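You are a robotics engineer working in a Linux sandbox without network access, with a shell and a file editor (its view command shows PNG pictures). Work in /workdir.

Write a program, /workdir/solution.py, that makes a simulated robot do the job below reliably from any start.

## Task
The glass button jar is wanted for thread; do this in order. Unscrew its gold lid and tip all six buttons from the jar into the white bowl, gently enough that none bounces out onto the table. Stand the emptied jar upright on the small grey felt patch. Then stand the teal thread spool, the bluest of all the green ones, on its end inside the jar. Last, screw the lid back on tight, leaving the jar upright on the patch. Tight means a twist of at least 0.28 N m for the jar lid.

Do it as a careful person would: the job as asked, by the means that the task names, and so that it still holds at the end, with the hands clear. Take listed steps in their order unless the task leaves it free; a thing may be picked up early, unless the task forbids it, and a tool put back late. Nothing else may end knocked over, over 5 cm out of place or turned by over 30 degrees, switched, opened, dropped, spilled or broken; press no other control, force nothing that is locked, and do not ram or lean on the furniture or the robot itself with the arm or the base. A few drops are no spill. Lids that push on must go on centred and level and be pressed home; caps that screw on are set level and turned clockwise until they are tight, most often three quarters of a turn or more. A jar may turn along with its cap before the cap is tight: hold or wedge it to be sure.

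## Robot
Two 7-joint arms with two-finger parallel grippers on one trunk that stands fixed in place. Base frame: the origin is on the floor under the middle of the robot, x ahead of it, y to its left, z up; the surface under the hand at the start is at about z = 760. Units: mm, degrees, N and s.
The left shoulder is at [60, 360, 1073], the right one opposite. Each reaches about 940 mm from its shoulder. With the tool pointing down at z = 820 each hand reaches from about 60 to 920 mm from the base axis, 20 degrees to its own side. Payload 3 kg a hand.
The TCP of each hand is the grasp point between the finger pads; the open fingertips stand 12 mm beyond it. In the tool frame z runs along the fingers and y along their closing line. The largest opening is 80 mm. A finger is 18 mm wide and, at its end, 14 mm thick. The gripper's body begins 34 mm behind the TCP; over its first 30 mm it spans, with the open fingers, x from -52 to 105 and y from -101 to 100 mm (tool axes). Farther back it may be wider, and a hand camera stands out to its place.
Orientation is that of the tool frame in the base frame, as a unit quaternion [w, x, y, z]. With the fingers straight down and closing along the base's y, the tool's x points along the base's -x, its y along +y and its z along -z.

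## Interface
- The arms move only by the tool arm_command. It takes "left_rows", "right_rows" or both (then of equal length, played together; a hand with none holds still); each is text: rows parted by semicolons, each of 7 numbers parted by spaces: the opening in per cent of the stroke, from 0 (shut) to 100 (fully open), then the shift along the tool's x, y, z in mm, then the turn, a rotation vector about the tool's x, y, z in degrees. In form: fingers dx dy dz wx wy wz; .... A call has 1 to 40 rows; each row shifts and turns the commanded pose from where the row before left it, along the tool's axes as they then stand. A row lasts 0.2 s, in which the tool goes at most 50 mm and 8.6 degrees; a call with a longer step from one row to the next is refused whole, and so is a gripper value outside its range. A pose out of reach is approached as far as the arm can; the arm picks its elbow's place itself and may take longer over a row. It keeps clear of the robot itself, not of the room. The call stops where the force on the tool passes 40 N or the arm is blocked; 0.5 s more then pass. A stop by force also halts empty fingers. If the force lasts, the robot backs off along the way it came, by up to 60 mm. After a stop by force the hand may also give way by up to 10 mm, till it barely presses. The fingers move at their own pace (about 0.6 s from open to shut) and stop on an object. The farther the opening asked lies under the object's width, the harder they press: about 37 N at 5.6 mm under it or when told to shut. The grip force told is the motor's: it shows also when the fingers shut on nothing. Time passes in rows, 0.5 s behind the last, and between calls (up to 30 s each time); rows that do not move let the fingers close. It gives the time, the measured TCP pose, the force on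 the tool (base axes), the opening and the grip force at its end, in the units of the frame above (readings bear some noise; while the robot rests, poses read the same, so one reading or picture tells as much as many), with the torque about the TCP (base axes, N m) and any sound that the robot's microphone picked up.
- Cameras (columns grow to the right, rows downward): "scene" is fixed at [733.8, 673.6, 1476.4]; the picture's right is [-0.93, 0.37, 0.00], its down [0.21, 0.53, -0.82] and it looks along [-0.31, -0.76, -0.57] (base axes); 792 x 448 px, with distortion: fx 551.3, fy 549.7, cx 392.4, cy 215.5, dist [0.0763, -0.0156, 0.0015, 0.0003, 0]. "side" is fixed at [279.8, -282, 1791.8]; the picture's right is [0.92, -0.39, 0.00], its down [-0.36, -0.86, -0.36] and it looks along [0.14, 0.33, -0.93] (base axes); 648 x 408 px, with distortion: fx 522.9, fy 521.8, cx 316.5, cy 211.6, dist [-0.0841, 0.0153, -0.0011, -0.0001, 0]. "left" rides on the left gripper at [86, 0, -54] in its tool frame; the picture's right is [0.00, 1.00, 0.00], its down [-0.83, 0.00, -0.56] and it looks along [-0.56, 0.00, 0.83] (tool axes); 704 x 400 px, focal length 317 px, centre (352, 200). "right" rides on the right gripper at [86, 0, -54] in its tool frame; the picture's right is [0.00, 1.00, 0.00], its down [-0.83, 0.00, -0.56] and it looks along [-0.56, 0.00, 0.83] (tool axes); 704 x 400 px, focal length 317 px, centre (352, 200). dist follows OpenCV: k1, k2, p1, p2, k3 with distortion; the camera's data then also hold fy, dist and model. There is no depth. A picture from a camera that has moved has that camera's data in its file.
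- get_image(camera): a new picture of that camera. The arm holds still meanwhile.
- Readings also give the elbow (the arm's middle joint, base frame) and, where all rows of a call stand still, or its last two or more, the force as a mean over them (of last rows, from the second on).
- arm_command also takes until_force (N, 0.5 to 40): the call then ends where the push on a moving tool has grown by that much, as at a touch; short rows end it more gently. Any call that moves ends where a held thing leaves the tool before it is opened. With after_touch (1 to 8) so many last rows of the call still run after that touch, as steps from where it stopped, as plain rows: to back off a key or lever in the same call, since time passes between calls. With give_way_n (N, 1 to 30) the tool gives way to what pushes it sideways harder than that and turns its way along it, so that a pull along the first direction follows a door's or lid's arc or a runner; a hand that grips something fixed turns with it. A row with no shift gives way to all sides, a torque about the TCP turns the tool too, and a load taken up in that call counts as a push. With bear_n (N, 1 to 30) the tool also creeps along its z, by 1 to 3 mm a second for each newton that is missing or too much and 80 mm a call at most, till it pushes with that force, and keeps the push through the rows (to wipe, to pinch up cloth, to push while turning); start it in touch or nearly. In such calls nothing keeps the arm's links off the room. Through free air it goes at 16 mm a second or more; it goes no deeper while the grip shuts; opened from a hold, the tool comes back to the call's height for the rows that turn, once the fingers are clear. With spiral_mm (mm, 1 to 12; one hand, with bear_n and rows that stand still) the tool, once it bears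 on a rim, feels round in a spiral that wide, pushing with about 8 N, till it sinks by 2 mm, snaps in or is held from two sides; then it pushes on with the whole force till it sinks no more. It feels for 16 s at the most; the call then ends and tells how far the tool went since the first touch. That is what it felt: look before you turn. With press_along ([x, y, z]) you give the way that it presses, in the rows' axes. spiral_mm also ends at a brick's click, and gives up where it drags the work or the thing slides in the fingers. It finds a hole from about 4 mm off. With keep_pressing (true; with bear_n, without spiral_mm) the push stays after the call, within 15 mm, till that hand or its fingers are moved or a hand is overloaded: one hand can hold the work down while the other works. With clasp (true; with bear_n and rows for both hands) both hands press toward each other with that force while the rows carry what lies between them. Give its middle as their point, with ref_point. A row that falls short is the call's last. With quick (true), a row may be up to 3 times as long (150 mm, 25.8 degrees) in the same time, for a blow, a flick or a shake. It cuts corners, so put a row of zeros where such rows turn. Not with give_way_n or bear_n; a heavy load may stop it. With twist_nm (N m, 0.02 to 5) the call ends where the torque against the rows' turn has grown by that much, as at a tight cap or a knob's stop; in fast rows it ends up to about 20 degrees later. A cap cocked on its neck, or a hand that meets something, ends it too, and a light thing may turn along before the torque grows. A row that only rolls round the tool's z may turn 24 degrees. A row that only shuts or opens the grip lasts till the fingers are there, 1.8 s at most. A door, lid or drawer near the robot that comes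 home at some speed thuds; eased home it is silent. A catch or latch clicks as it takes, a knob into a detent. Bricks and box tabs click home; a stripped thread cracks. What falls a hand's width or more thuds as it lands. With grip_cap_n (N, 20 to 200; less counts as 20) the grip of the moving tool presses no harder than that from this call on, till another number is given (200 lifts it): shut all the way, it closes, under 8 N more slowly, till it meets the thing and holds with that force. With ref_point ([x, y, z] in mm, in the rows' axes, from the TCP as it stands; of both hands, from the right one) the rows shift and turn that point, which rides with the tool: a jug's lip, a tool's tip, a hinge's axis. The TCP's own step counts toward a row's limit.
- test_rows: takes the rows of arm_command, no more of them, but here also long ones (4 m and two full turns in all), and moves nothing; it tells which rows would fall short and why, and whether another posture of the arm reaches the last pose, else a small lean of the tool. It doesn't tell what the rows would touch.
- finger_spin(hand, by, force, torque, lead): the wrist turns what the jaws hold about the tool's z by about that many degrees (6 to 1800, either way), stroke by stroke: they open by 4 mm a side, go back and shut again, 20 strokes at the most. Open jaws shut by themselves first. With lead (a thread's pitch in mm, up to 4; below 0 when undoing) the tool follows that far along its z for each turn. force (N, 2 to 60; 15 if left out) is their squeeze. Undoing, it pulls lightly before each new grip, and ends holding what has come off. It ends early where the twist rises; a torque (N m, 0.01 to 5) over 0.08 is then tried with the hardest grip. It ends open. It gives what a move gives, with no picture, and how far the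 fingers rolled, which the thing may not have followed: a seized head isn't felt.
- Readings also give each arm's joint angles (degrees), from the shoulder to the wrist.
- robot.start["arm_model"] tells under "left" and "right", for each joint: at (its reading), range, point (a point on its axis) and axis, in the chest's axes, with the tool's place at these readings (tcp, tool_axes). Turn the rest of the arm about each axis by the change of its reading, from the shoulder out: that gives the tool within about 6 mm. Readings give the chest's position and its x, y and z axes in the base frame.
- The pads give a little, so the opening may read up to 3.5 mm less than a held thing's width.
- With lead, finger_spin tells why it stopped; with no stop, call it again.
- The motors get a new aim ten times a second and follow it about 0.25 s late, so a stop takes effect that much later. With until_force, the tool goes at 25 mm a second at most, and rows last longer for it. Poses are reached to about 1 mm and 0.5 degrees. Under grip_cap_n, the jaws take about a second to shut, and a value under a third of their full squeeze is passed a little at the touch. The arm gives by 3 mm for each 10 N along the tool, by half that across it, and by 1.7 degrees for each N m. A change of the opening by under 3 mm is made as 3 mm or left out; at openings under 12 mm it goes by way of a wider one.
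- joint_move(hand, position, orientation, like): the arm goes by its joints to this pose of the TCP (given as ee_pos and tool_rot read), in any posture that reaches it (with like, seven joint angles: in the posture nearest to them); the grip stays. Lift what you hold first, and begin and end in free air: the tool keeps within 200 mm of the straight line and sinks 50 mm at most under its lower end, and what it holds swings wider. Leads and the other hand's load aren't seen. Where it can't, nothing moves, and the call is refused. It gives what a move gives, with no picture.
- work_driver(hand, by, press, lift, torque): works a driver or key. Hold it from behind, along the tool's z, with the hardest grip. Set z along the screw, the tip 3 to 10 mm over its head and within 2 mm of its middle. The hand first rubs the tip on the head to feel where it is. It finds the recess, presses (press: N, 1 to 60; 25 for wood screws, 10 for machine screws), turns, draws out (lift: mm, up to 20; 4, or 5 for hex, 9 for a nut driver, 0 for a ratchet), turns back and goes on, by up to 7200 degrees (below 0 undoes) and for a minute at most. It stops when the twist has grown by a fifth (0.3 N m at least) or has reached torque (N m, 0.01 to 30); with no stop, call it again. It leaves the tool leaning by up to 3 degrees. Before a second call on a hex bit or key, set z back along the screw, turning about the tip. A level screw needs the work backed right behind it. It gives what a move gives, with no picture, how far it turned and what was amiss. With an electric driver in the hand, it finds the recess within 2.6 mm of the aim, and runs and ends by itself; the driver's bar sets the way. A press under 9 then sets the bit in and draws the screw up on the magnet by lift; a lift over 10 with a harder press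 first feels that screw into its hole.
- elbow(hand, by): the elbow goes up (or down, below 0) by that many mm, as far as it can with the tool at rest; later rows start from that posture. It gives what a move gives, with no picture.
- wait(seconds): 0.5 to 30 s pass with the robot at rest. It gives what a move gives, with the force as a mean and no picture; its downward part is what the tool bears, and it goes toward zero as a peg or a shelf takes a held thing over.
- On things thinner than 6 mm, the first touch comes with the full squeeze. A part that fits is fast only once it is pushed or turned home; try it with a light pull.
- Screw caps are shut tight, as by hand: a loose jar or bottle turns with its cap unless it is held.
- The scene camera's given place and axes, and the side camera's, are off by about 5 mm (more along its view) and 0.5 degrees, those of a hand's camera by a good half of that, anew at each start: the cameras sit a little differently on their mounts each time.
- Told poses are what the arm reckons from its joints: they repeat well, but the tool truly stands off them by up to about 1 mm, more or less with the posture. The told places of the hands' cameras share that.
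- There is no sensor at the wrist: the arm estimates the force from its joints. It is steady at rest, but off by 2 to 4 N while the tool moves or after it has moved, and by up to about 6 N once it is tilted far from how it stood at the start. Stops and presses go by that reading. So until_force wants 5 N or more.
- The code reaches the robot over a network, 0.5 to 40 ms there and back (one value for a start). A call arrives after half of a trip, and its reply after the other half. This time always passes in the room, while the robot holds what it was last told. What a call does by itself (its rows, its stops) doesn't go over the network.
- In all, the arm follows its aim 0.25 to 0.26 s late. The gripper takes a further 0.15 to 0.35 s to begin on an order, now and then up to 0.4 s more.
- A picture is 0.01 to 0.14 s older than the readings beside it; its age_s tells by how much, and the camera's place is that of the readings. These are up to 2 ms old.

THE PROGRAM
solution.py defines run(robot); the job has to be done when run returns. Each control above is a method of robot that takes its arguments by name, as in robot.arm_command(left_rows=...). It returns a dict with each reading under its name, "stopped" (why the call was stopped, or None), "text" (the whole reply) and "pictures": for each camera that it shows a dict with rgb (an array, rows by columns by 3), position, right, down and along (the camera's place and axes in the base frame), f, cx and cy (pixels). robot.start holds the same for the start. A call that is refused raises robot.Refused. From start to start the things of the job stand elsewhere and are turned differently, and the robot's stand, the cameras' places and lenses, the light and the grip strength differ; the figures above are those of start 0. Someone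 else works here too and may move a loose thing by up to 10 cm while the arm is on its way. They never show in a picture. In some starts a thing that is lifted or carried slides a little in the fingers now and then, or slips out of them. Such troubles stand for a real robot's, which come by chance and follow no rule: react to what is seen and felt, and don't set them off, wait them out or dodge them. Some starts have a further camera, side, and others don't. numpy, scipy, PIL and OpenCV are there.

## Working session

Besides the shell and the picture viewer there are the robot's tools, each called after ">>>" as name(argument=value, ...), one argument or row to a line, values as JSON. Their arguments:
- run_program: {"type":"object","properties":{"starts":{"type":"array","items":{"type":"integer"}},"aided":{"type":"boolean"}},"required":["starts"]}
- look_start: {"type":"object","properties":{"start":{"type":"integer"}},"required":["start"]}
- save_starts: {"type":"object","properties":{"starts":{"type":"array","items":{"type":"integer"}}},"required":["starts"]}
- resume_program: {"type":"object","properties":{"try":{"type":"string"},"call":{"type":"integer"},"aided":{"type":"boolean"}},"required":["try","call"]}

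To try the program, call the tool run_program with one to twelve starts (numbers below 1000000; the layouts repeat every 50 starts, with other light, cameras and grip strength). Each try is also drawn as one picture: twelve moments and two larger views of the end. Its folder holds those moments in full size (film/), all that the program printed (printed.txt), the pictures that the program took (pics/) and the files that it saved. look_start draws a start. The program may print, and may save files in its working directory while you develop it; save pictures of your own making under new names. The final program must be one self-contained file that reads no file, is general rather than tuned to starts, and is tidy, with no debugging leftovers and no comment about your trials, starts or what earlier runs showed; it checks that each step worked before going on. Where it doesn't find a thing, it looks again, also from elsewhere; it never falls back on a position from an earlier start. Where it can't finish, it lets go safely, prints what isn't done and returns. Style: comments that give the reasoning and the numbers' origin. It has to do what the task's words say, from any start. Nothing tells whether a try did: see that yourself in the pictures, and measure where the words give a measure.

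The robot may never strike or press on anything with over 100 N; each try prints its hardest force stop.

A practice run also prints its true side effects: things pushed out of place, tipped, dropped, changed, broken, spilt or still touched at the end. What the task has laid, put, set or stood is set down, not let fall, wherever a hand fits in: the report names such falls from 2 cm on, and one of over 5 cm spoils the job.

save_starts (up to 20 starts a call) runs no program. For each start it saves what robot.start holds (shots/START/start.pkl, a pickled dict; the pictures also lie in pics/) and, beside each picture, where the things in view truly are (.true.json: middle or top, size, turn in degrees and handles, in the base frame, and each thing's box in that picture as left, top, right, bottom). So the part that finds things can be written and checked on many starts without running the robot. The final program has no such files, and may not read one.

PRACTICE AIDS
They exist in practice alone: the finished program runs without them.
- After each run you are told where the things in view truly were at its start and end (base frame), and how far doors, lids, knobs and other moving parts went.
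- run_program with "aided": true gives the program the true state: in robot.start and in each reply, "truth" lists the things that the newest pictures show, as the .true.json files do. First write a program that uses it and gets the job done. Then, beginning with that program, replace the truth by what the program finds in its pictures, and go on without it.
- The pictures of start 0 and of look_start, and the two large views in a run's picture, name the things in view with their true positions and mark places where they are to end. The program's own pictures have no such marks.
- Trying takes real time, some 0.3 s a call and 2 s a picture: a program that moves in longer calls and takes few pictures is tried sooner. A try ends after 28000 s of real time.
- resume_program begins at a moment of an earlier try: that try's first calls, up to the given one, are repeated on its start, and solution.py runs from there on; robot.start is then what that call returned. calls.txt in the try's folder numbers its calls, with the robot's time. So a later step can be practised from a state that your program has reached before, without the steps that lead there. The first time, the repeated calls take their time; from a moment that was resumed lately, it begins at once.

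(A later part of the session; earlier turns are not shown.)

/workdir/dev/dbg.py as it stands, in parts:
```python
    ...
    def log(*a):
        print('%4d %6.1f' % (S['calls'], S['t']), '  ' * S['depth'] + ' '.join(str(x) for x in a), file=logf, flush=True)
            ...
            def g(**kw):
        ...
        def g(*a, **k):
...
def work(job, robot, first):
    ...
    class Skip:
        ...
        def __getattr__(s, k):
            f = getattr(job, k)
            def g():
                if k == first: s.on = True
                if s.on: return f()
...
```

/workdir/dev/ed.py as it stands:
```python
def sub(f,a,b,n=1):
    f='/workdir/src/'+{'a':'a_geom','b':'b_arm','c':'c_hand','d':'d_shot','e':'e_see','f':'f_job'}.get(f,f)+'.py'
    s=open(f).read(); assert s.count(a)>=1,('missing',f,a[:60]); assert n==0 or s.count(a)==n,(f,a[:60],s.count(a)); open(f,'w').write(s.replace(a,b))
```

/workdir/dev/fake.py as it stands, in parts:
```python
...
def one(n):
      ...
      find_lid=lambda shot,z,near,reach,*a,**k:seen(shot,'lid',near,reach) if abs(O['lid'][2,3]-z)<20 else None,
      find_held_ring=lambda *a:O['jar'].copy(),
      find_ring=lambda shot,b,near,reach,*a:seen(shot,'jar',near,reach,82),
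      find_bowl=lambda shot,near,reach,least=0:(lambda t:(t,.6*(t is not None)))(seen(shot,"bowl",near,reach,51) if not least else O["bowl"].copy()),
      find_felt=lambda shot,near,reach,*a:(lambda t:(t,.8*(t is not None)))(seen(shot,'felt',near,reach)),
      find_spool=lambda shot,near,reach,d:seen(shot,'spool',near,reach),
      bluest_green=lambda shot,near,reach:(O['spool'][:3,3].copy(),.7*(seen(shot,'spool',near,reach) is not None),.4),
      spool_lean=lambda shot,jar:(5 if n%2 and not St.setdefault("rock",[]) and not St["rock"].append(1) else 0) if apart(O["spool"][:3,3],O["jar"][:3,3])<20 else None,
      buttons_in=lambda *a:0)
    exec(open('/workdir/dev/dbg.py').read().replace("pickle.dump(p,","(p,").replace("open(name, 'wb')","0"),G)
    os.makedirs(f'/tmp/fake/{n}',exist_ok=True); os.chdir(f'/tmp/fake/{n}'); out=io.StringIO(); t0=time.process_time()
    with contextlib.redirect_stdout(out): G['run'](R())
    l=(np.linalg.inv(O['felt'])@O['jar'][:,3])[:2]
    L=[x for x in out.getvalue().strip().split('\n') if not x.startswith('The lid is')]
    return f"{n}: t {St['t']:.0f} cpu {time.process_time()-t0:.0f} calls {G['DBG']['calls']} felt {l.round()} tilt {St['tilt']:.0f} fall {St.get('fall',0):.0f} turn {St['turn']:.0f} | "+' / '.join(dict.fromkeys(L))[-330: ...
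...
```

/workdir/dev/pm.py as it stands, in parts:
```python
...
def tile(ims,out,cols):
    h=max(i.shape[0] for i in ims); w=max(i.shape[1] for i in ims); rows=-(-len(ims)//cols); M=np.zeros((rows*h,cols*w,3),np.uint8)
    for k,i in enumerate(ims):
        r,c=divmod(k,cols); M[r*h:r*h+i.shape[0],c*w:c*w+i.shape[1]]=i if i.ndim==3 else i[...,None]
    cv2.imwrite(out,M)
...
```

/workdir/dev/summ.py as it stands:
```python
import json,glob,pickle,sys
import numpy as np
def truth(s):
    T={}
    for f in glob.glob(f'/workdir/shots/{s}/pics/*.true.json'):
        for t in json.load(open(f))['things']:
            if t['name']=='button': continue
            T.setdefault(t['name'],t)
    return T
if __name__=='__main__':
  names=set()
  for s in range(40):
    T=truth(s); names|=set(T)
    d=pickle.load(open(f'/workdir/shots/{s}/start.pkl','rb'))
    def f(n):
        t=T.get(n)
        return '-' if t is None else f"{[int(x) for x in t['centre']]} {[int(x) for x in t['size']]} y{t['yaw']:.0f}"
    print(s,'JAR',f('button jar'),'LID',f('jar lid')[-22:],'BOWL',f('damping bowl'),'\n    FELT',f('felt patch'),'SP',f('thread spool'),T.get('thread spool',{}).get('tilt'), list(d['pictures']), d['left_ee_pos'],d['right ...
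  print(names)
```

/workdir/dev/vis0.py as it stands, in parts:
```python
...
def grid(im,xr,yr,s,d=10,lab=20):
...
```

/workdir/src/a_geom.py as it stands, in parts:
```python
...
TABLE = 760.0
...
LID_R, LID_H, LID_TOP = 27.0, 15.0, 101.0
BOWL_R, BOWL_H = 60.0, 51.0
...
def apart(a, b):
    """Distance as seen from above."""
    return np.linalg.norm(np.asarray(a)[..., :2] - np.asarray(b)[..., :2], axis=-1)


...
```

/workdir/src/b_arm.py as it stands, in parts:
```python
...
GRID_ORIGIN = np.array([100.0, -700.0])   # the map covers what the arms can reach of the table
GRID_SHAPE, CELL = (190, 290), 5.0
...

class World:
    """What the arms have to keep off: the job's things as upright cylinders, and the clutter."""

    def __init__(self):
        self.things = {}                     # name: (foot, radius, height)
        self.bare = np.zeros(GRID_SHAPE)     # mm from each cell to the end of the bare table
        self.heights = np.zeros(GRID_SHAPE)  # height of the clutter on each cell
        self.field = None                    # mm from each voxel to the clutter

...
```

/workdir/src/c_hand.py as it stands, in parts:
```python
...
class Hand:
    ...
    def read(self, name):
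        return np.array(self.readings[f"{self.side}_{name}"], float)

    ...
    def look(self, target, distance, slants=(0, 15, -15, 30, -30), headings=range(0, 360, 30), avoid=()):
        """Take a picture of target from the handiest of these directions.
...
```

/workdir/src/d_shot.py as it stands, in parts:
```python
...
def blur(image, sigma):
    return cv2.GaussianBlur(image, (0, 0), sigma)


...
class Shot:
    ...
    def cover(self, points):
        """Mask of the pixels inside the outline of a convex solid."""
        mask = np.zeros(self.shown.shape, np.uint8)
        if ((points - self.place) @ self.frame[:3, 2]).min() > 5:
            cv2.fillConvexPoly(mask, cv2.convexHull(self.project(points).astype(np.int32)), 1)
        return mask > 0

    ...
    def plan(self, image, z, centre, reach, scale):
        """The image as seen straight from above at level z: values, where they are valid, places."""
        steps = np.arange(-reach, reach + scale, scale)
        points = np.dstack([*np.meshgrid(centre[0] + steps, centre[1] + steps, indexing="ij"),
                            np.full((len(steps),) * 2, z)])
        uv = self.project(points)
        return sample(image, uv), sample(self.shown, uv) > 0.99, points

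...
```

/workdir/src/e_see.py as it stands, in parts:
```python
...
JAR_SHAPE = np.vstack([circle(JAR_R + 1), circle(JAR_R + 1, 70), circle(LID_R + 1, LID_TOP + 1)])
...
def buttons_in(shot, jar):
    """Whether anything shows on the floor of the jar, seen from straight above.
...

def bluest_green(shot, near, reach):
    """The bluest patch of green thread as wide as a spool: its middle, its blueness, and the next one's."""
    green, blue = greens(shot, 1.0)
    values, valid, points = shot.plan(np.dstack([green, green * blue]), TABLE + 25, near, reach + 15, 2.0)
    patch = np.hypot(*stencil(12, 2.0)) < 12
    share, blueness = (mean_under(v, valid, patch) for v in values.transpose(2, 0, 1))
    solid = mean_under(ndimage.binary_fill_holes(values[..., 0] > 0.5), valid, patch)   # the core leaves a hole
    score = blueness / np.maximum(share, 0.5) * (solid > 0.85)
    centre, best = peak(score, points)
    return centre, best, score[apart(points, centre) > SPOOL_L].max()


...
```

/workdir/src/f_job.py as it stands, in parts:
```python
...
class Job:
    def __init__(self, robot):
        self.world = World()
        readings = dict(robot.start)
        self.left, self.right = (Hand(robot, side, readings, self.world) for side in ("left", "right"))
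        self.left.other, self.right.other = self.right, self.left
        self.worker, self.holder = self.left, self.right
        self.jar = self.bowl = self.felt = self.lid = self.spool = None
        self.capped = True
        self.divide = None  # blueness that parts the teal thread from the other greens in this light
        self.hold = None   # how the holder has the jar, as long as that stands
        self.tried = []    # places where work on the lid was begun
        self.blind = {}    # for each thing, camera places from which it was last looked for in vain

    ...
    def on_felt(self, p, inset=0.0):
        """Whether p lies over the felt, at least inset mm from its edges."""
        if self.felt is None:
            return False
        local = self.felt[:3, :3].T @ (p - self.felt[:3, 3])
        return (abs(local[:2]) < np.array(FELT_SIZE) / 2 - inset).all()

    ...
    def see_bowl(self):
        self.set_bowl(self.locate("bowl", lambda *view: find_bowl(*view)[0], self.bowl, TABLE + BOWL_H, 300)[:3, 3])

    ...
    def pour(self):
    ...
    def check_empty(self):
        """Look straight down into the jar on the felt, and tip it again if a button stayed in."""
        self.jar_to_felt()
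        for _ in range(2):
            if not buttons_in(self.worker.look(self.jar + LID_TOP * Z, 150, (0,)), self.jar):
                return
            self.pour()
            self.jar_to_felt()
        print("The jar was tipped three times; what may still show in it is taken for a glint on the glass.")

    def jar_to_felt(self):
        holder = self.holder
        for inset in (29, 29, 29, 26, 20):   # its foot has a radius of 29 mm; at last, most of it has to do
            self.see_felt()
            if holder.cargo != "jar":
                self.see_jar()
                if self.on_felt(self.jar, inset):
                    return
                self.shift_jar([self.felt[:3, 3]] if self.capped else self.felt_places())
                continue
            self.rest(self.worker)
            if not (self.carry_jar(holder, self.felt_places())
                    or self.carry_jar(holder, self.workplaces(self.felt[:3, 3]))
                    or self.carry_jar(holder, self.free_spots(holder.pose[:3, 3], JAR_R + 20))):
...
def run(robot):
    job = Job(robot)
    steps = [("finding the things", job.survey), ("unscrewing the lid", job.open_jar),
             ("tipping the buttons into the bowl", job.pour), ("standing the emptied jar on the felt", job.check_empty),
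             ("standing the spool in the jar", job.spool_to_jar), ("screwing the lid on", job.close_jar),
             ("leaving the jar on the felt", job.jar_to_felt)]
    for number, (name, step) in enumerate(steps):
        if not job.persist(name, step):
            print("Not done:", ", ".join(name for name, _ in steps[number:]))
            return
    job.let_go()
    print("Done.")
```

View /tmp/a.png

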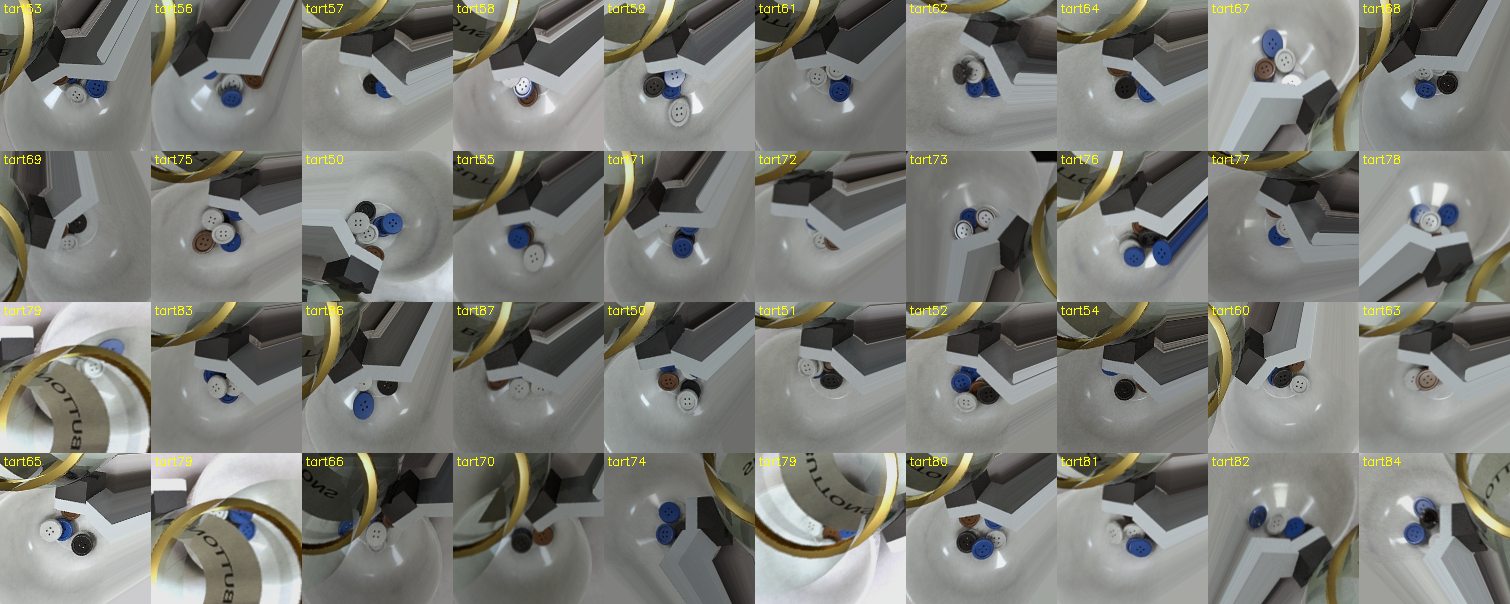

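```bash
cd /workdir && python3 - <<'E'
exec(open('dev/ed.py').read())
sub('e','''def bluest_green(''','''def dark_spots(shot, near, reach):
    """Places, on a 2 mm grid, where something small and dark lies on white, as most of the buttons do."""
    values, valid, points = shot.plan(np.log(blur(shot.rgb, 1.0).min(2) + 8), TABLE + 6, near, reach, 2.0)
    dark = ndimage.grey_closing(values, (25, 25)) - values > 0.5
    return points[ndimage.binary_opening(dark & valid, iterations=2)]


def bluest_green(''')
sub('f','''        self.jar_to_felt()
        for _ in range(2):
            if not buttons_in(self.worker.look(self.jar + LID_TOP * Z, 150, (0,)), self.jar):
                return
            self.pour()
            self.jar_to_felt()
        print("The jar was tipped three times; what may still show in it is taken for a glint on the glass.")
''','''        self.jar_to_felt()
        for _ in range(2):
            if not buttons_in(self.worker.look(self.jar + LID_TOP * Z, 150, (0,)), self.jar):
                break
            self.pour()
            self.jar_to_felt()
        else:
            print("The jar was tipped three times; what may still show in it is taken for a glint on the glass.")
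        self.check_bowl()

    def check_bowl(self):
        """Buttons should show in the bowl and none beside it. A spill can't be undone, only told."""
        self.see_bowl()
        self.shot.shown[self.shot.cover(JAR_SHAPE + self.jar)] = 0
        spots = dark_spots(self.shot, self.bowl, 160)
        outside = [p for p in spots if apart(p, self.bowl) > BOWL_R + 15 and apart(p, self.lid) > LID_R + 25
                   and not self.on_felt(p, -15) and self.world.bare[cell_of(p)] > 30]
        # One button covers about 70 points of the grid.
        if (apart(spots, self.bowl) < BOWL_R).sum() < 40 or len(outside) > 40:
            self.flaws.append("not all buttons seem to lie in the bowl")
''')
sub('f','''        self.blind = {} ''','''        self.flaws = []    # what went amiss and cannot be mended
        self.blind = {} ''')
sub('f','''    print("Done.")''','''    print("Finished, but " + " and ".join(job.flaws) if job.flaws else "Done.")''')
sub('b','''class World:''','''def cell_of(p):
    return tuple(np.rint((p[:2] - GRID_ORIGIN) / CELL).astype(int).clip(0, np.array(GRID_SHAPE) - 1))


class World:''')
s=open('dev/fake.py').read().replace("buttons_in=lambda *a:0)","buttons_in=lambda *a:0,dark_spots=lambda s,p,r:np.tile(p,(99,1)))"); open('dev/fake.py','w').write(s)
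s=open('dev/dbg.py').read().replace("def g():\n                if k == first","def g():\n                if k == first"); open('dev/dbg.py','w').write(s)
E
(time python3 dev/fake.py $(seq 0 79)) > /tmp/fk.txt 2>&1; grep -c Done /tmp/fk.txt; grep -v "| Done.$" /tmp/fk.txt | cut -c1-260; python3 - <<'E'
import re,glob
from collections import Counter
print(sum('shift_jar' in open(f'/tmp/fake/{n}/log.txt').read() for n in range(40)),[n for n in range(40) if 'shift_jar' in open(f'/tmp/fake/{n}/log.txt').read()])
E
```

```text
80
30: t 445 cpu 7 calls 328 felt [-0.  0.] tilt 150 fall 57 turn 9 | While standing the spool in the jar: the left arm fell short / Done.
70: t 446 cpu 8 calls 327 felt [0. 0.] tilt 150 fall 56 turn 9 | While standing the spool in the jar: the left arm fell short / Done.

real	5m51.786s
user	10m58.911s
sys	0m18.166s
3 [29, 31, 39]
```

```bash
cd /workdir; ./mk d
```

```text
2348 solution.py
```

>>> run_program(
  starts=[100,134,129,101,102,103,104,107,108,109],
  aided=true,
)

```text
start 100: the program ran to its end; ended at 466 s after 326 calls; force stops 0; side effects: none; picture: runs/052_start100/film.png
truly, at the start (base frame, mm): button jar middle [430.0, 71.0, 809.0], turned -178.0 degrees; damping bowl middle [607.0, -220.0, 786.0], turned -13.0 degrees; button middle [416.0, 70.0, 766.0], turned -178.0 degrees; button middle [437.0, 59.0, 766.0], turned -138.0 degrees; button middle [436.0, 83.0, 766.0], turned -98.0 degrees; button middle [424.0, 59.0, 769.0], turned -58.0 degrees; button middle [444.0, 71.0, 769.0], turned -18.0 degrees; button middle [423.0, 83.0, 769.0], turned 22.0 degrees; felt patch middle [375.0, 200.0, 761.0], turned -65.0 degrees; thread spool middle [858.0, 39.0, 778.0], turned 31.0 degrees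; snap press lever middle [862.0, -310.0, 1070.0], turned to -0.0 degrees (shut 0.0, open 32.0); jar lid middle [430.0, 71.0, 854.0], turned -178.0 degrees; press ram middle [922.0, -310.0, 922.0], slid to -0.0 (shut 0.0, open 39.0); moss green thread spool middle [668.0, 178.0, 775.0], turned 34.0 degrees; snap fastener middle [798.0, -201.0, 766.0], turned -90.0 degrees; leaf green thread spool middle [740.0, -31.0, 777.0], turned 33.0 degrees
truly, at the end (base frame, mm): button jar middle [377.0, 201.0, 812.0], turned -164.0 degrees; damping bowl middle [607.0, -220.0, 786.0], turned -13.0 degrees; button middle [635.0, -222.0, 776.0], turned -169.0 degrees; button middle [597.0, -236.0, 775.0], turned -1.0 degrees; button middle [603.0, -221.0, 769.0], turned -97.0 degrees; button middle [599.0, -203.0, 771.0], turned -28.0 degrees; button middle [616.0, -216.0, 772.0], turned -162.0 degrees; felt patch middle [376.0, 200.0, 761.0], turned -66.0 degrees; thread spool middle [377.0, 201.0, 795.0], turned 145.0 degrees; jar lid middle [377.0, 201.0, 857.0], turned -51.0 degrees
truly, parts that move: snap press lever turns from 0 (shut) to 32 (open) degrees: -0 at the start, -0 to -0 on the way, -0 at the end; press ram slides from 0 (shut) to 39 (open) mm: -0 at the start, -0 to -0 on the way, -0 at the end; stitch length dial turns from -60 (shut) to 60 (open) degrees: -20 at the start, -20 to -20 on the way, -20 at the end; bobbin winder shaft turns from 0 (shut) to 360 (open) degrees: 0 at the start, 0 to 0 on the way, 0 at the end; handwheel turns from 0 (shut) to 360 (open) degrees: -0 at the start, -0 to -0 on the way, -0 at the end; power switch slides from 0 (shut) to 22 (open) mm: 0 at the start, 0 to 0 on the way, 0 at the end
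The lid is tightened to about 0.80 N m.
Done.

start 134: the program ran to its end; ended at 468 s after 318 calls; force stops 0; side effects: none; picture: runs/052_start134/film.png
truly, at the start (base frame, mm): button jar middle [551.0, 157.0, 809.0], turned -143.0 degrees; damping bowl middle [416.0, -330.0, 786.0], turned 32.0 degrees; button middle [540.0, 149.0, 766.0], turned -143.0 degrees; button middle [564.0, 152.0, 766.0], turned -103.0 degrees; button middle [549.0, 171.0, 766.0], turned -63.0 degrees; button middle [553.0, 143.0, 769.0], turned -23.0 degrees; button middle [562.0, 165.0, 769.0], turned 17.0 degrees; button middle [538.0, 162.0, 769.0], turned 57.0 degrees; felt patch middle [395.0, 227.0, 761.0], turned 117.0 degrees; thread spool middle [858.0, 39.0, 778.0], turned 31.0 degrees; snap press lever middle [862.0, -310.0, 1070.0], turned to -0.0 degrees (shut 0.0, open 32.0); jar lid middle [551.0, 157.0, 854.0], turned -143.0 degrees; stitch length dial middle [744.0, 551.0, 978.0], turned to -20.0 degrees (shut -60.0, open 60.0); press ram middle [922.0, -310.0, 922.0], slid to -0.0 (shut 0.0, open 39.0); handwheel middle [805.0, 481.0, 975.0], turned to -0.0 degrees (shut 0.0, open 360.0); leaf green thread spool middle [740.0, -31.0, 777.0], turned 33.0 degrees
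truly, at the end (base frame, mm): button jar middle [395.0, 227.0, 812.0], turned -68.0 degrees; damping bowl middle [416.0, -330.0, 786.0], turned 32.0 degrees; button middle [435.0, -329.0, 772.0], turned 75.0 degrees; button middle [422.0, -345.0, 769.0], turned 74.0 degrees; button middle [414.0, -315.0, 772.0], turned -10.0 degrees; button middle [403.0, -317.0, 769.0], turned 7.0 degrees; button middle [433.0, -324.0, 769.0], turned -85.0 degrees; button middle [402.0, -334.0, 771.0], turned -5.0 degrees; felt patch middle [394.0, 229.0, 761.0], turned 118.0 degrees; thread spool middle [393.0, 226.0, 795.0], turned -170.0 degrees; jar lid middle [395.0, 227.0, 857.0], turned -13.0 degrees
truly, parts that move: snap press lever turns from 0 (shut) to 32 (open) degrees: -0 at the start, -0 to -0 on the way, -0 at the end; stitch length dial turns from -60 (shut) to 60 (open) degrees: -20 at the start, -20 to -20 on the way, -20 at the end; press ram slides from 0 (shut) to 39 (open) mm: -0 at the start, -0 to -0 on the way, -0 at the end; handwheel turns from 0 (shut) to 360 (open) degrees: -0 at the start, -0 to -0 on the way, -0 at the end; bobbin winder shaft turns from 0 (shut) to 360 (open) degrees: 0 at the start, 0 to 0 on the way, 0 at the end; lint roller drum turns from 0 (shut) to 360 (open) degrees: 0 at the start, 0 to 0 on the way, 0 at the end; stitch pattern dial turns from -60 (shut) to 60 (open) degrees: -60 at the start, -60 to -60 on the way, -60 at the end; bobbin winder lever slides from 0 (shut) to 20 (open) mm: 0 at the start, 0 to 0 on the way, 0 at the end
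The lid is tightened to about 0.63 N m.
Done.

start 129: the program ran to its end; ended at 514 s after 350 calls; force stops 0; side effects: none; picture: runs/052_start129/film.png
truly, at the start (base frame, mm): button jar middle [555.0, -187.0, 809.0], turned 169.0 degrees; damping bowl middle [484.0, 15.0, 786.0], turned 119.0 degrees; button middle [541.0, -184.0, 766.0], turned 169.0 degrees; button middle [559.0, -200.0, 766.0], turned -151.0 degrees; button middle [564.0, -177.0, 766.0], turned -111.0 degrees; button middle [546.0, -197.0, 769.0], turned -71.0 degrees; button middle [550.0, -174.0, 769.0], turned 9.0 degrees; felt patch middle [447.0, 201.0, 761.0], turned 47.0 degrees; thread spool middle [758.0, 89.0, 778.0], turned 31.0 degrees; snap press lever middle [762.0, -260.0, 1070.0], turned to -0.0 degrees (shut 0.0, open 32.0); jar lid middle [555.0, -187.0, 854.0], turned 169.0 degrees; moss green thread spool middle [568.0, 228.0, 775.0], turned 34.0 degrees; press ram middle [822.0, -260.0, 922.0], slid to -0.0 (shut 0.0, open 39.0); forest green thread spool middle [596.0, 245.0, 775.0], turned 33.0 degrees; sticky tape roll middle [692.0, -333.0, 805.0], turned -8.0 degrees; tailors chalk middle [552.0, -319.0, 763.0], turned -70.0 degrees
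truly, at the end (base frame, mm): button jar middle [448.0, 201.0, 812.0], turned 59.0 degrees; damping bowl middle [484.0, 15.0, 786.0], turned 119.0 degrees; button middle [504.0, 16.0, 775.0], turned -16.0 degrees; button middle [492.0, 3.0, 769.0], turned 106.0 degrees; button middle [494.0, 26.0, 769.0], turned 75.0 degrees; button middle [499.0, 3.0, 772.0], turned 123.0 degrees; button middle [472.0, 4.0, 771.0], turned -82.0 degrees; button middle [473.0, -2.0, 774.0], turned -114.0 degrees; felt patch middle [446.0, 202.0, 761.0], turned 47.0 degrees; thread spool middle [447.0, 202.0, 795.0], turned -155.0 degrees; stitch length dial middle [644.0, 601.0, 978.0], turned to -20.0 degrees (shut -60.0, open 60.0); bobbin winder shaft middle [695.0, 590.0, 1039.0], turned to 0.0 degrees (shut 0.0, open 360.0); bobbin winder lever middle [687.0, 642.0, 1043.0], slid to 0.0 (shut 0.0, open 20.0); stitch pattern dial middle [644.0, 601.0, 895.0], turned to -60.0 degrees (shut -60.0, open 60.0); jar lid middle [448.0, 201.0, 857.0], turned -17.0 degrees; handwheel middle [705.0, 531.0, 975.0], turned to -0.0 degrees (shut 0.0, open 360.0)
truly, parts that move: snap press lever turns from 0 (shut) to 32 (open) degrees: -0 at the start, -0 to -0 on the way, -0 at the end; press ram slides from 0 (shut) to 39 (open) mm: -0 at the start, -0 to -0 on the way, -0 at the end; stitch length dial turns from -60 (shut) to 60 (open) degrees: -20 at the start, -20 to -20 on the way, -20 at the end; handwheel turns from 0 (shut) to 360 (open) degrees: -0 at the start, -0 to -0 on the way, -0 at the end; bobbin winder shaft turns from 0 (shut) to 360 (open) degrees: 0 at the start, 0 to 0 on the way, 0 at the end; lint roller drum turns from 0 (shut) to 360 (open) degrees: 0 at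 the start, 0 to 0 on the way, 0 at the end; bobbin winder lever slides from 0 (shut) to 20 (open) mm: 0 at the start, 0 to 0 on the way, 0 at the end; stitch pattern dial turns from -60 (shut) to 60 (open) degrees: -60 at the start, -60 to -60 on the way, -60 at the end
The lid is tightened to about 0.95 N m.
Done.

start 101: the program ran to its end; ended at 518 s after 374 calls; force stops 0; side effects: none; picture: runs/052_start101/film.png
truly, at the start (base frame, mm): button jar middle [339.0, -18.0, 809.0], turned -24.0 degrees; damping bowl middle [372.0, -281.0, 786.0], turned 147.0 degrees; button middle [350.0, -10.0, 769.0], turned 96.0 degrees; felt patch middle [336.0, 448.0, 761.0], turned 133.0 degrees; thread spool middle [758.0, 139.0, 778.0], turned 31.0 degrees; snap press lever middle [762.0, -210.0, 1070.0], turned to -0.0 degrees (shut 0.0, open 32.0); press ram middle [822.0, -210.0, 922.0], slid to -0.0 (shut 0.0, open 39.0); moss green thread spool middle [568.0, 278.0, 775.0], turned 34.0 degrees; forest green thread spool middle [596.0, 295.0, 775.0], turned 33.0 degrees; forest green thread spool middle [628.0, 208.0, 775.0], turned 33.0 degrees; forest green thread spool middle [601.0, 194.0, 775.0], turned 33.0 degrees; taped forest green thread spool middle [654.0, 226.0, 776.0], turned 33.0 degrees; lint roller middle [619.0, 396.0, 785.0], turned 1.0 degrees; taped jade green thread spool middle [680.0, 242.0, 775.0], turned 33.0 degrees; taped jade green thread spool middle [664.0, 156.0, 777.0], turned 34.0 degrees; taped bottle green thread spool middle [636.0, 136.0, 777.0], turned 34.0 degrees
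truly, at the end (base frame, mm): button jar middle [334.0, 450.0, 812.0], turned 100.0 degrees; damping bowl middle [372.0, -281.0, 786.0], turned 147.0 degrees; button middle [363.0, -259.0, 772.0], turned -132.0 degrees; button middle [352.0, -278.0, 773.0], turned -62.0 degrees; button middle [365.0, -292.0, 769.0], turned 117.0 degrees; button middle [374.0, -260.0, 773.0], turned -9.0 degrees; button middle [369.0, -287.0, 772.0], turned -176.0 degrees; button middle [389.0, -274.0, 769.0], turned 41.0 degrees; felt patch middle [334.0, 447.0, 761.0], turned 133.0 degrees; thread spool middle [333.0, 450.0, 795.0], turned -2.0 degrees; jar lid middle [334.0, 450.0, 857.0], turned 125.0 degrees; stitch length dial middle [644.0, 651.0, 978.0], turned to -20.0 degrees (shut -60.0, open 60.0); bobbin winder shaft middle [695.0, 640.0, 1039.0], turned to 0.0 degrees (shut 0.0, open 360.0); bobbin winder lever middle [687.0, 692.0, 1043.0], slid to 0.0 (shut 0.0, open 20.0); handwheel middle [705.0, 581.0, 975.0], turned to -0.0 degrees (shut 0.0, open 360.0)
truly, parts that move: snap press lever turns from 0 (shut) to 32 (open) degrees: -0 at the start, -0 to -0 on the way, -0 at the end; press ram slides from 0 (shut) to 39 (open) mm: -0 at the start, -0 to -0 on the way, -0 at the end; handwheel turns from 0 (shut) to 360 (open) degrees: -0 at the start, -0 to -0 on the way, -0 at the end; bobbin winder shaft turns from 0 (shut) to 360 (open) degrees: 0 at the start, 0 to 0 on the way, 0 at the end; lint roller drum turns from 0 (shut) to 360 (open) degrees: 0 at the start, 0 to 0 on the way, 0 at the end; power switch slides from 0 (shut) to 22 (open) mm: 0 at the start, 0 to 0 on the way, 0 at the end; stitch pattern dial turns from -60 (shut) to 60 (open) degrees: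 -60 at the start, -60 to -60 on the way, -60 at the end; accessory drawer slides from 0 (shut) to 65 (open) mm: 0 at the start, 0 to 0 on the way, 0 at the end
While standing the spool in the jar: the left hand was stopped: stopped in row 6 (left hand): the held thing left the tool; the commanded pose is now the measured one
While standing the spool in the jar: the left hand was stopped: stopped in row 6 (left hand): the held thing left the tool; the commanded pose is now the measured one
The lid is tightened to about 0.86 N m.
Done.

start 102: the program ran to its end; ended at 447 s after 320 calls; force stops 0; side effects: none; picture: runs/052_start102/film.png
truly, at the start (base frame, mm): button jar middle [370.0, -19.0, 809.0], turned 5.0 degrees; damping bowl middle [351.0, -218.0, 786.0], turned -48.0 degrees; button middle [364.0, -32.0, 766.0], turned 85.0 degrees; button middle [356.0, -20.0, 769.0], turned 165.0 degrees; button middle [378.0, -30.0, 769.0], turned -155.0 degrees; felt patch middle [268.0, 169.0, 761.0], turned 119.0 degrees; thread spool middle [708.0, 139.0, 778.0], turned 31.0 degrees; snap press lever middle [712.0, -210.0, 1070.0], turned to -0.0 degrees (shut 0.0, open 32.0); press ram middle [772.0, -210.0, 922.0], slid to -0.0 (shut 0.0, open 39.0); sticky tape roll middle [642.0, -283.0, 805.0], turned -8.0 degrees; handwheel middle [655.0, 581.0, 975.0], turned to -0.0 degrees (shut 0.0, open 360.0); bobbin winder shaft middle [645.0, 640.0, 1039.0], turned to 0.0 degrees (shut 0.0, open 360.0); tape dispenser middle [620.0, -280.0, 787.0], turned -8.0 degrees; sponge middle [615.0, -370.0, 776.0]; forest green thread spool middle [546.0, 295.0, 775.0], turned 33.0 degrees; stitch length dial middle [594.0, 651.0,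 978.0], turned to -20.0 degrees (shut -60.0, open 60.0)
truly, at the end (base frame, mm): button jar middle [269.0, 172.0, 812.0], turned 39.0 degrees; damping bowl middle [351.0, -218.0, 786.0], turned -48.0 degrees; button middle [333.0, -224.0, 771.0], turned -49.0 degrees; button middle [369.0, -214.0, 769.0], turned -141.0 degrees; button middle [341.0, -208.0, 769.0], turned 157.0 degrees; button middle [351.0, -197.0, 775.0], turned -31.0 degrees; button middle [355.0, -199.0, 772.0], turned 121.0 degrees; button middle [352.0, -234.0, 769.0], turned 130.0 degrees; felt patch middle [267.0, 170.0, 761.0], turned 119.0 degrees; thread spool middle [269.0, 173.0, 795.0], turned 134.0 degrees; stitch length dial middle [594.0, 651.0, 978.0], turned to -20.0 degrees (shut -60.0, open 60.0); bobbin winder shaft middle [645.0, 640.0, 1039.0], turned to 0.0 degrees (shut 0.0, open 360.0); handwheel middle [655.0, 581.0, 975.0], turned to -0.0 degrees (shut 0.0, open 360.0); stitch pattern dial middle [594.0, 651.0, 895.0], turned to -60.0 degrees (shut -60.0, open 60.0); linen square middle [504.0, -573.0, 773.0], its own corners [[370.0, -452.0, 773.0], [378.0, -689.0, 774.0], [621.0, -686.0, 773.0], [614.0, -449.0, 774.0]], 100% lying open; jar lid middle [269.0, 172.0, 857.0], turned 83.0 degrees
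truly, parts that move: snap press lever turns from 0 (shut) to 32 (open) degrees: -0 at the start, -0 to -0 on the way, -0 at the end; press ram slides from 0 (shut) to 39 (open) mm: -0 at the start, -0 to -0 on the way, -0 at the end; handwheel turns from 0 (shut) to 360 (open) degrees: -0 at the start, -0 to -0 on the way, -0 at the end; bobbin winder shaft turns from 0 (shut) to 360 (open) degrees: 0 at the start, 0 to 0 on the way, 0 at the end; stitch length dial turns from -60 (shut) to 60 (open) degrees: -20 at the start, -20 to -20 on the way, -20 at the end; lint roller drum turns from 0 (shut) to 360 (open) degrees: 0 at the start, 0 to 0 on the way, 0 at the end; stitch pattern dial turns from -60 (shut) to 60 (open) degrees: -60 at the start, -60 to -60 on the way, -60 at the end
The lid is tightened to about 0.79 N m.
Done.

start 103: the program ran to its end; ended at 445 s after 323 calls; force stops 0; side effects: none; picture: runs/052_start103/film.png
truly, at the start (base frame, mm): button jar middle [282.0, -119.0, 809.0], turned 161.0 degrees; damping bowl middle [445.0, -102.0, 786.0], turned 37.0 degrees; button middle [295.0, -124.0, 769.0], turned -39.0 degrees; felt patch middle [356.0, 311.0, 761.0], turned -160.0 degrees; thread spool middle [758.0, 139.0, 778.0], turned 31.0 degrees; snap press lever middle [762.0, -210.0, 1070.0], turned to -0.0 degrees (shut 0.0, open 32.0); press ram middle [822.0, -210.0, 922.0], slid to -0.0 (shut 0.0, open 39.0); sticky tape roll middle [692.0, -283.0, 805.0], turned -8.0 degrees; moss green thread spool middle [568.0, 278.0, 775.0], turned 34.0 degrees; forest green thread spool middle [601.0, 194.0, 775.0], turned 33.0 degrees; forest green thread spool middle [628.0, 208.0, 775.0], turned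 33.0 degrees; tape dispenser middle [670.0, -280.0, 787.0], turned -8.0 degrees; forest green thread spool middle [596.0, 295.0, 775.0], turned 33.0 degrees; taped bottle green thread spool middle [609.0, 116.0, 777.0], turned 34.0 degrees; taped bottle green thread spool middle [636.0, 136.0, 777.0], turned 34.0 degrees; taped forest green thread spool middle [654.0, 226.0, 776.0], turned 33.0 degrees
truly, at the end (base frame, mm): button jar middle [357.0, 310.0, 812.0], turned -130.0 degrees; damping bowl middle [445.0, -102.0, 786.0], turned 37.0 degrees; button middle [454.0, -88.0, 769.0], turned 160.0 degrees; button middle [372.0, 327.0, 778.0], turned -38.0 degrees; button middle [348.0, 332.0, 778.0], turned 21.0 degrees; button middle [454.0, -105.0, 771.0], turned -140.0 degrees; button middle [427.0, -101.0, 769.0], turned -115.0 degrees; felt patch middle [355.0, 316.0, 761.0], turned -159.0 degrees; thread spool middle [356.0, 310.0, 795.0], turned 175.0 degrees; jar lid middle [357.0, 310.0, 857.0], turned 40.0 degrees; stitch length dial middle [644.0, 651.0, 978.0], turned to -20.0 degrees (shut -60.0, open 60.0); bobbin winder shaft middle [695.0, 640.0, 1039.0], turned to 0.0 degrees (shut 0.0, open 360.0); bobbin winder lever middle [687.0, 692.0, 1043.0], slid to 0.0 (shut 0.0, open 20.0); handwheel middle [705.0, 581.0, 975.0], turned to -0.0 degrees (shut 0.0, open 360.0)
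truly, parts that move: snap press lever turns from 0 (shut) to 32 (open) degrees: -0 at the start, -0 to -0 on the way, -0 at the end; press ram slides from 0 (shut) to 39 (open) mm: -0 at the start, -0 to -0 on the way, -0 at the end; handwheel turns from 0 (shut) to 360 (open) degrees: -0 at the start, -0 to -0 on the way, -0 at the end; bobbin winder shaft turns from 0 (shut) to 360 (open) degrees: 0 at the start, 0 to 0 on the way, 0 at the end; stitch length dial turns from -60 (shut) to 60 (open) degrees: -20 at the start, -20 to -20 on the way, -20 at the end; bobbin winder lever slides from 0 (shut) to 20 (open) mm: 0 at the start, 0 to 0 on the way, 0 at the end; stitch pattern dial turns from -60 (shut) to 60 (open) degrees: -60 at the start, -60 to -60 on the way, -60 at the end; lint roller drum turns from 0 (shut) to 360 (open) degrees: 0 at the start, 0 to 0 on the way, 0 at the end
The lid is tightened to about 0.65 N m.
Done.

start 104: the program ran to its end; ended at 504 s after 354 calls; force stops 0; side effects: none; picture: runs/052_start104/film.png
truly, at the start (base frame, mm): button jar middle [403.0, 240.0, 809.0], turned -97.0 degrees; damping bowl middle [387.0, -303.0, 786.0], turned 130.0 degrees; button middle [401.0, 226.0, 766.0], turned -97.0 degrees; button middle [414.0, 232.0, 769.0], turned 23.0 degrees; button middle [390.0, 235.0, 769.0], turned 103.0 degrees; felt patch middle [503.0, 224.0, 761.0], turned 145.0 degrees; thread spool middle [808.0, 139.0, 778.0], turned 31.0 degrees; bobbin winder shaft middle [745.0, 640.0, 1039.0], turned to 0.0 degrees (shut 0.0, open 360.0); handwheel middle [755.0, 581.0, 975.0], turned to -0.0 degrees (shut 0.0, open 360.0); snap press lever middle [812.0, -210.0, 1070.0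], turned to -0.0 degrees (shut 0.0, open 32.0); stitch length dial middle [694.0, 651.0, 978.0], turned to -20.0 degrees (shut -60.0, open 60.0); jar lid middle [403.0, 240.0, 854.0], turned -97.0 degrees; bobbin winder lever middle [737.0, 692.0, 1043.0], slid to 0.0 (shut 0.0, open 20.0); leaf green thread spool middle [690.0, 69.0, 777.0], turned 33.0 degrees; taped bottle green thread spool middle [659.0, 116.0, 777.0], turned 34.0 degrees; lint roller middle [669.0, 396.0, 785.0], turned 1.0 degrees
truly, at the end (base frame, mm): button jar middle [503.0, 227.0, 812.0], turned -114.0 degrees; damping bowl middle [387.0, -303.0, 786.0], turned 130.0 degrees; button middle [376.0, -291.0, 769.0], turned 103.0 degrees; button middle [400.0, -313.0, 769.0], turned -152.0 degrees; button middle [378.0, -316.0, 769.0], turned -95.0 degrees; button middle [368.0, -300.0, 772.0], turned 142.0 degrees; button middle [396.0, -310.0, 772.0], turned -116.0 degrees; button middle [398.0, -289.0, 769.0], turned 22.0 degrees; felt patch middle [504.0, 227.0, 761.0], turned 145.0 degrees; thread spool middle [503.0, 227.0, 795.0], turned -67.0 degrees; jar lid middle [503.0, 227.0, 857.0], turned 118.0 degrees
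truly, parts that move: bobbin winder shaft turns from 0 (shut) to 360 (open) degrees: 0 at the start, 0 to 0 on the way, 0 at the end; handwheel turns from 0 (shut) to 360 (open) degrees: -0 at the start, -0 to -0 on the way, -0 at the end; snap press lever turns from 0 (shut) to 32 (open) degrees: -0 at the start, -0 to -0 on the way, -0 at the end; stitch length dial turns from -60 (shut) to 60 (open) degrees: -20 at the start, -20 to -20 on the way, -20 at the end; bobbin winder lever slides from 0 (shut) to 20 (open) mm: 0 at the start, 0 to 0 on the way, 0 at the end; press ram slides from 0 (shut) to 39 (open) mm: -0 at the start, -0 to -0 on the way, -0 at the end; lint roller drum turns from 0 (shut) to 360 (open) degrees: 0 at the start, 0 to 0 on the way, 0 at the end
While standing the spool in the jar: the left hand was stopped: stopped in row 6 (left hand): the held thing left the tool; the commanded pose is now the measured one
The lid is tightened to about 0.75 N m.
Done.

start 107: the program ran to its end; ended at 449 s after 309 calls; force stops 0; side effects: none; picture: runs/052_start107/film.png
truly, at the start (base frame, mm): button jar middle [313.0, 164.0, 809.0], turned -114.0 degrees; damping bowl middle [486.0, -316.0, 786.0], turned -138.0 degrees; button middle [327.0, 165.0, 766.0], turned -74.0 degrees; button middle [321.0, 153.0, 769.0], turned 6.0 degrees; button middle [319.0, 177.0, 769.0], turned 46.0 degrees; button middle [299.0, 162.0, 769.0], turned 86.0 degrees; felt patch middle [448.0, 341.0, 761.0], turned -130.0 degrees; thread spool middle [808.0, 139.0, 778.0], turned 31.0 degrees; jar lid middle [313.0, 164.0, 854.0], turned -114.0 degrees; moss green thread spool middle [618.0, 278.0, 775.0], turned 34.0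 degrees; lint roller middle [669.0, 396.0, 785.0], turned 1.0 degrees; forest green thread spool middle [646.0, 295.0, 775.0], turned 33.0 degrees; snap press lever middle [812.0, -210.0, 1070.0], turned to -0.0 degrees (shut 0.0, open 32.0); handwheel middle [755.0, 581.0, 975.0], turned to -0.0 degrees (shut 0.0, open 360.0); stitch length dial middle [694.0, 651.0, 978.0], turned to -20.0 degrees (shut -60.0, open 60.0); felt patch middle [620.0, 485.0, 761.0], turned -85.0 degrees
truly, at the end (base frame, mm): button jar middle [446.0, 340.0, 812.0], turned -109.0 degrees; damping bowl middle [486.0, -316.0, 786.0], turned -138.0 degrees; button middle [474.0, -305.0, 769.0], turned -124.0 degrees; button middle [474.0, -327.0, 771.0], turned -55.0 degrees; button middle [496.0, -308.0, 772.0], turned 104.0 degrees; button middle [504.0, -318.0, 769.0], turned -163.0 degrees; button middle [508.0, -339.0, 775.0], turned -137.0 degrees; button middle [488.0, -334.0, 769.0], turned 91.0 degrees; felt patch middle [448.0, 342.0, 761.0], turned -130.0 degrees; thread spool middle [446.0, 339.0, 795.0], turned -150.0 degrees; jar lid middle [446.0, 340.0, 857.0], turned 54.0 degrees
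truly, parts that move: snap press lever turns from 0 (shut) to 32 (open) degrees: -0 at the start, -0 to -0 on the way, -0 at the end; handwheel turns from 0 (shut) to 360 (open) degrees: -0 at the start, -0 to -0 on the way, -0 at the end; stitch length dial turns from -60 (shut) to 60 (open) degrees: -20 at the start, -20 to -20 on the way, -20 at the end; lint roller drum turns from 0 (shut) to 360 (open) degrees: 0 at the start, 0 to 0 on the way, 0 at the end; press ram slides from 0 (shut) to 39 (open) mm: -0 at the start, -0 to -0 on the way, -0 at the end; bobbin winder shaft turns from 0 (shut) to 360 (open) degrees: 0 at the start, 0 to 0 on the way, 0 at the end; stitch pattern dial turns from -60 (shut) to 60 (open) degrees: -60 at the start, -60 to -60 on the way, -60 at the end; bobbin winder lever slides from 0 (shut) to 20 (open) mm: 0 at the start, 0 to 0 on the way, 0 at the end
The lid is tightened to about 0.62 N m.
Done.

start 108: the program ran to its end; ended at 451 s after 312 calls; force stops 0; side effects: none; picture: runs/052_start108/film.png
truly, at the start (base frame, mm): button jar middle [466.0, 87.0, 809.0], turned 123.0 degrees; damping bowl middle [372.0, -220.0, 786.0], turned 168.0 degrees; button middle [458.0, 98.0, 766.0], turned 123.0 degrees; button middle [452.0, 86.0, 769.0], turned -117.0 degrees; felt patch middle [416.0, 345.0, 761.0], turned -1.0 degrees; thread spool middle [808.0, 139.0, 778.0], turned 31.0 degrees; snap press lever middle [812.0, -210.0, 1070.0], turned to -0.0 degrees (shut 0.0, open 32.0); press ram middle [872.0, -210.0, 922.0], slid to -0.0 (shut 0.0, open 39.0); handwheel middle [755.0, 581.0, 975.0], turned to -0.0 degrees (shut 0.0, open 360.0); bobbin winder shaft middle [745.0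, 640.0, 1039.0], turned to 0.0 degrees (shut 0.0, open 360.0); lint roller middle [669.0, 396.0, 785.0], turned 1.0 degrees; stitch length dial middle [694.0, 651.0, 978.0], turned to -20.0 degrees (shut -60.0, open 60.0); forest green thread spool middle [646.0, 295.0, 775.0], turned 33.0 degrees; moss green thread spool middle [618.0, 278.0, 775.0], turned 34.0 degrees; sticky tape roll middle [742.0, -283.0, 805.0], turned -8.0 degrees; lint roller drum middle [728.0, 397.0, 785.0], turned to 0.0 degrees (shut 0.0, open 360.0)
truly, at the end (base frame, mm): button jar middle [414.0, 347.0, 812.0], turned 163.0 degrees; damping bowl middle [372.0, -220.0, 786.0], turned 168.0 degrees; button middle [388.0, -211.0, 769.0], turned 41.0 degrees; button middle [362.0, -203.0, 769.0], turned 16.0 degrees; button middle [368.0, -218.0, 773.0], turned 153.0 degrees; button middle [374.0, -200.0, 772.0], turned 98.0 degrees; button middle [348.0, -227.0, 772.0], turned 117.0 degrees; button middle [359.0, -237.0, 773.0], turned 126.0 degrees; felt patch middle [415.0, 346.0, 761.0], turned -1.0 degrees; thread spool middle [413.0, 346.0, 795.0], turned -144.0 degrees; jar lid middle [414.0, 347.0, 857.0], turned 23.0 degrees
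truly, parts that move: snap press lever turns from 0 (shut) to 32 (open) degrees: -0 at the start, -0 to -0 on the way, -0 at the end; press ram slides from 0 (shut) to 39 (open) mm: -0 at the start, -0 to -0 on the way, -0 at the end; handwheel turns from 0 (shut) to 360 (open) degrees: -0 at the start, -0 to -0 on the way, -0 at the end; bobbin winder shaft turns from 0 (shut) to 360 (open) degrees: 0 at the start, 0 to 0 on the way, 0 at the end; stitch length dial turns from -60 (shut) to 60 (open) degrees: -20 at the start, -20 to -20 on the way, -20 at the end; lint roller drum turns from 0 (shut) to 360 (open) degrees: 0 at the start, 0 to 0 on the way, 0 at the end; power switch slides from 0 (shut) to 22 (open) mm: 0 at the start, 0 to 0 on the way, 0 at the end; stitch pattern dial turns from -60 (shut) to 60 (open) degrees: -60 at the start, -60 to -60 on the way, -60 at the end
The lid is tightened to about 0.71 N m.
Done.

start 109: the program ran to its end; ended at 461 s after 319 calls; force stops 0; side effects: none; picture: runs/052_start109/film.png
truly, at the start (base frame, mm): button jar middle [297.0, 55.0, 809.0], turned -135.0 degrees; damping bowl middle [406.0, -236.0, 786.0], turned 43.0 degrees; button middle [310.0, 51.0, 766.0], turned -95.0 degrees; button middle [293.0, 68.0, 766.0], turned -55.0 degrees; button middle [301.0, 42.0, 769.0], turned -15.0 degrees; button middle [307.0, 65.0, 769.0], turned 25.0 degrees; button middle [284.0, 58.0, 769.0], turned 65.0 degrees; felt patch middle [377.0, 398.0, 761.0], turned -38.0 degrees; thread spool middle [758.0, 89.0, 778.0], turned 31.0 degrees; snap press lever middle [762.0, -260.0, 1070.0], turned to -0.0 degrees (shut 0.0, open 32.0); press ram middle [822.0, -260.0,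 922.0], slid to -0.0 (shut 0.0, open 39.0); sticky tape roll middle [692.0, -333.0, 805.0], turned -8.0 degrees; snap fastener middle [691.0, -193.0, 766.0], turned -90.0 degrees; tape dispenser middle [670.0, -330.0, 787.0], turned -8.0 degrees; snap fastener middle [698.0, -151.0, 766.0], turned -90.0 degrees; snap tray middle [710.0, -175.0, 767.0], turned -94.0 degrees
truly, at the end (base frame, mm): button jar middle [376.0, 399.0, 812.0], turned -63.0 degrees; damping bowl middle [406.0, -236.0, 786.0], turned 43.0 degrees; button middle [395.0, -221.0, 769.0], turned -27.0 degrees; button middle [423.0, -224.0, 771.0], turned -88.0 degrees; button middle [427.0, -246.0, 772.0], turned 165.0 degrees; button middle [401.0, -254.0, 769.0], turned -173.0 degrees; button middle [407.0, -256.0, 772.0], turned 8.0 degrees; button middle [401.0, -221.0, 772.0], turned 88.0 degrees; felt patch middle [378.0, 399.0, 761.0], turned -38.0 degrees; thread spool middle [375.0, 399.0, 795.0], turned -166.0 degrees; jar lid middle [376.0, 399.0, 857.0], turned 112.0 degrees; stitch length dial middle [644.0, 601.0, 978.0], turned to -20.0 degrees (shut -60.0, open 60.0); bobbin winder shaft middle [695.0, 590.0, 1039.0], turned to 0.0 degrees (shut 0.0, open 360.0); bobbin winder lever middle [687.0, 642.0, 1043.0], slid to 0.0 (shut 0.0, open 20.0); stitch pattern dial middle [644.0, 601.0, 895.0], turned to -60.0 degrees (shut -60.0, open 60.0); handwheel middle [705.0, 531.0, 975.0], turned to -0.0 degrees (shut 0.0, open 360.0)
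truly, parts that move: snap press lever turns from 0 (shut) to 32 (open) degrees: -0 at the start, -0 to -0 on the way, -0 at the end; press ram slides from 0 (shut) to 39 (open) mm: -0 at the start, -0 to -0 on the way, -0 at the end; stitch length dial turns from -60 (shut) to 60 (open) degrees: -20 at the start, -20 to -20 on the way, -20 at the end; handwheel turns from 0 (shut) to 360 (open) degrees: -0 at the start, -0 to -0 on the way, -0 at the end; bobbin winder shaft turns from 0 (shut) to 360 (open) degrees: 0 at the start, 0 to 0 on the way, 0 at the end; bobbin winder lever slides from 0 (shut) to 20 (open) mm: 0 at the start, 0 to 0 on the way, 0 at the end; stitch pattern dial turns from -60 (shut) to 60 (open) degrees: -60 at the start, -60 to -60 on the way, -60 at the end; lint roller drum turns from 0 (shut) to 360 (open) degrees: 0 at the start, 0 to 0 on the way, 0 at the end
The lid is tightened to about 0.76 N m.
Done.
```

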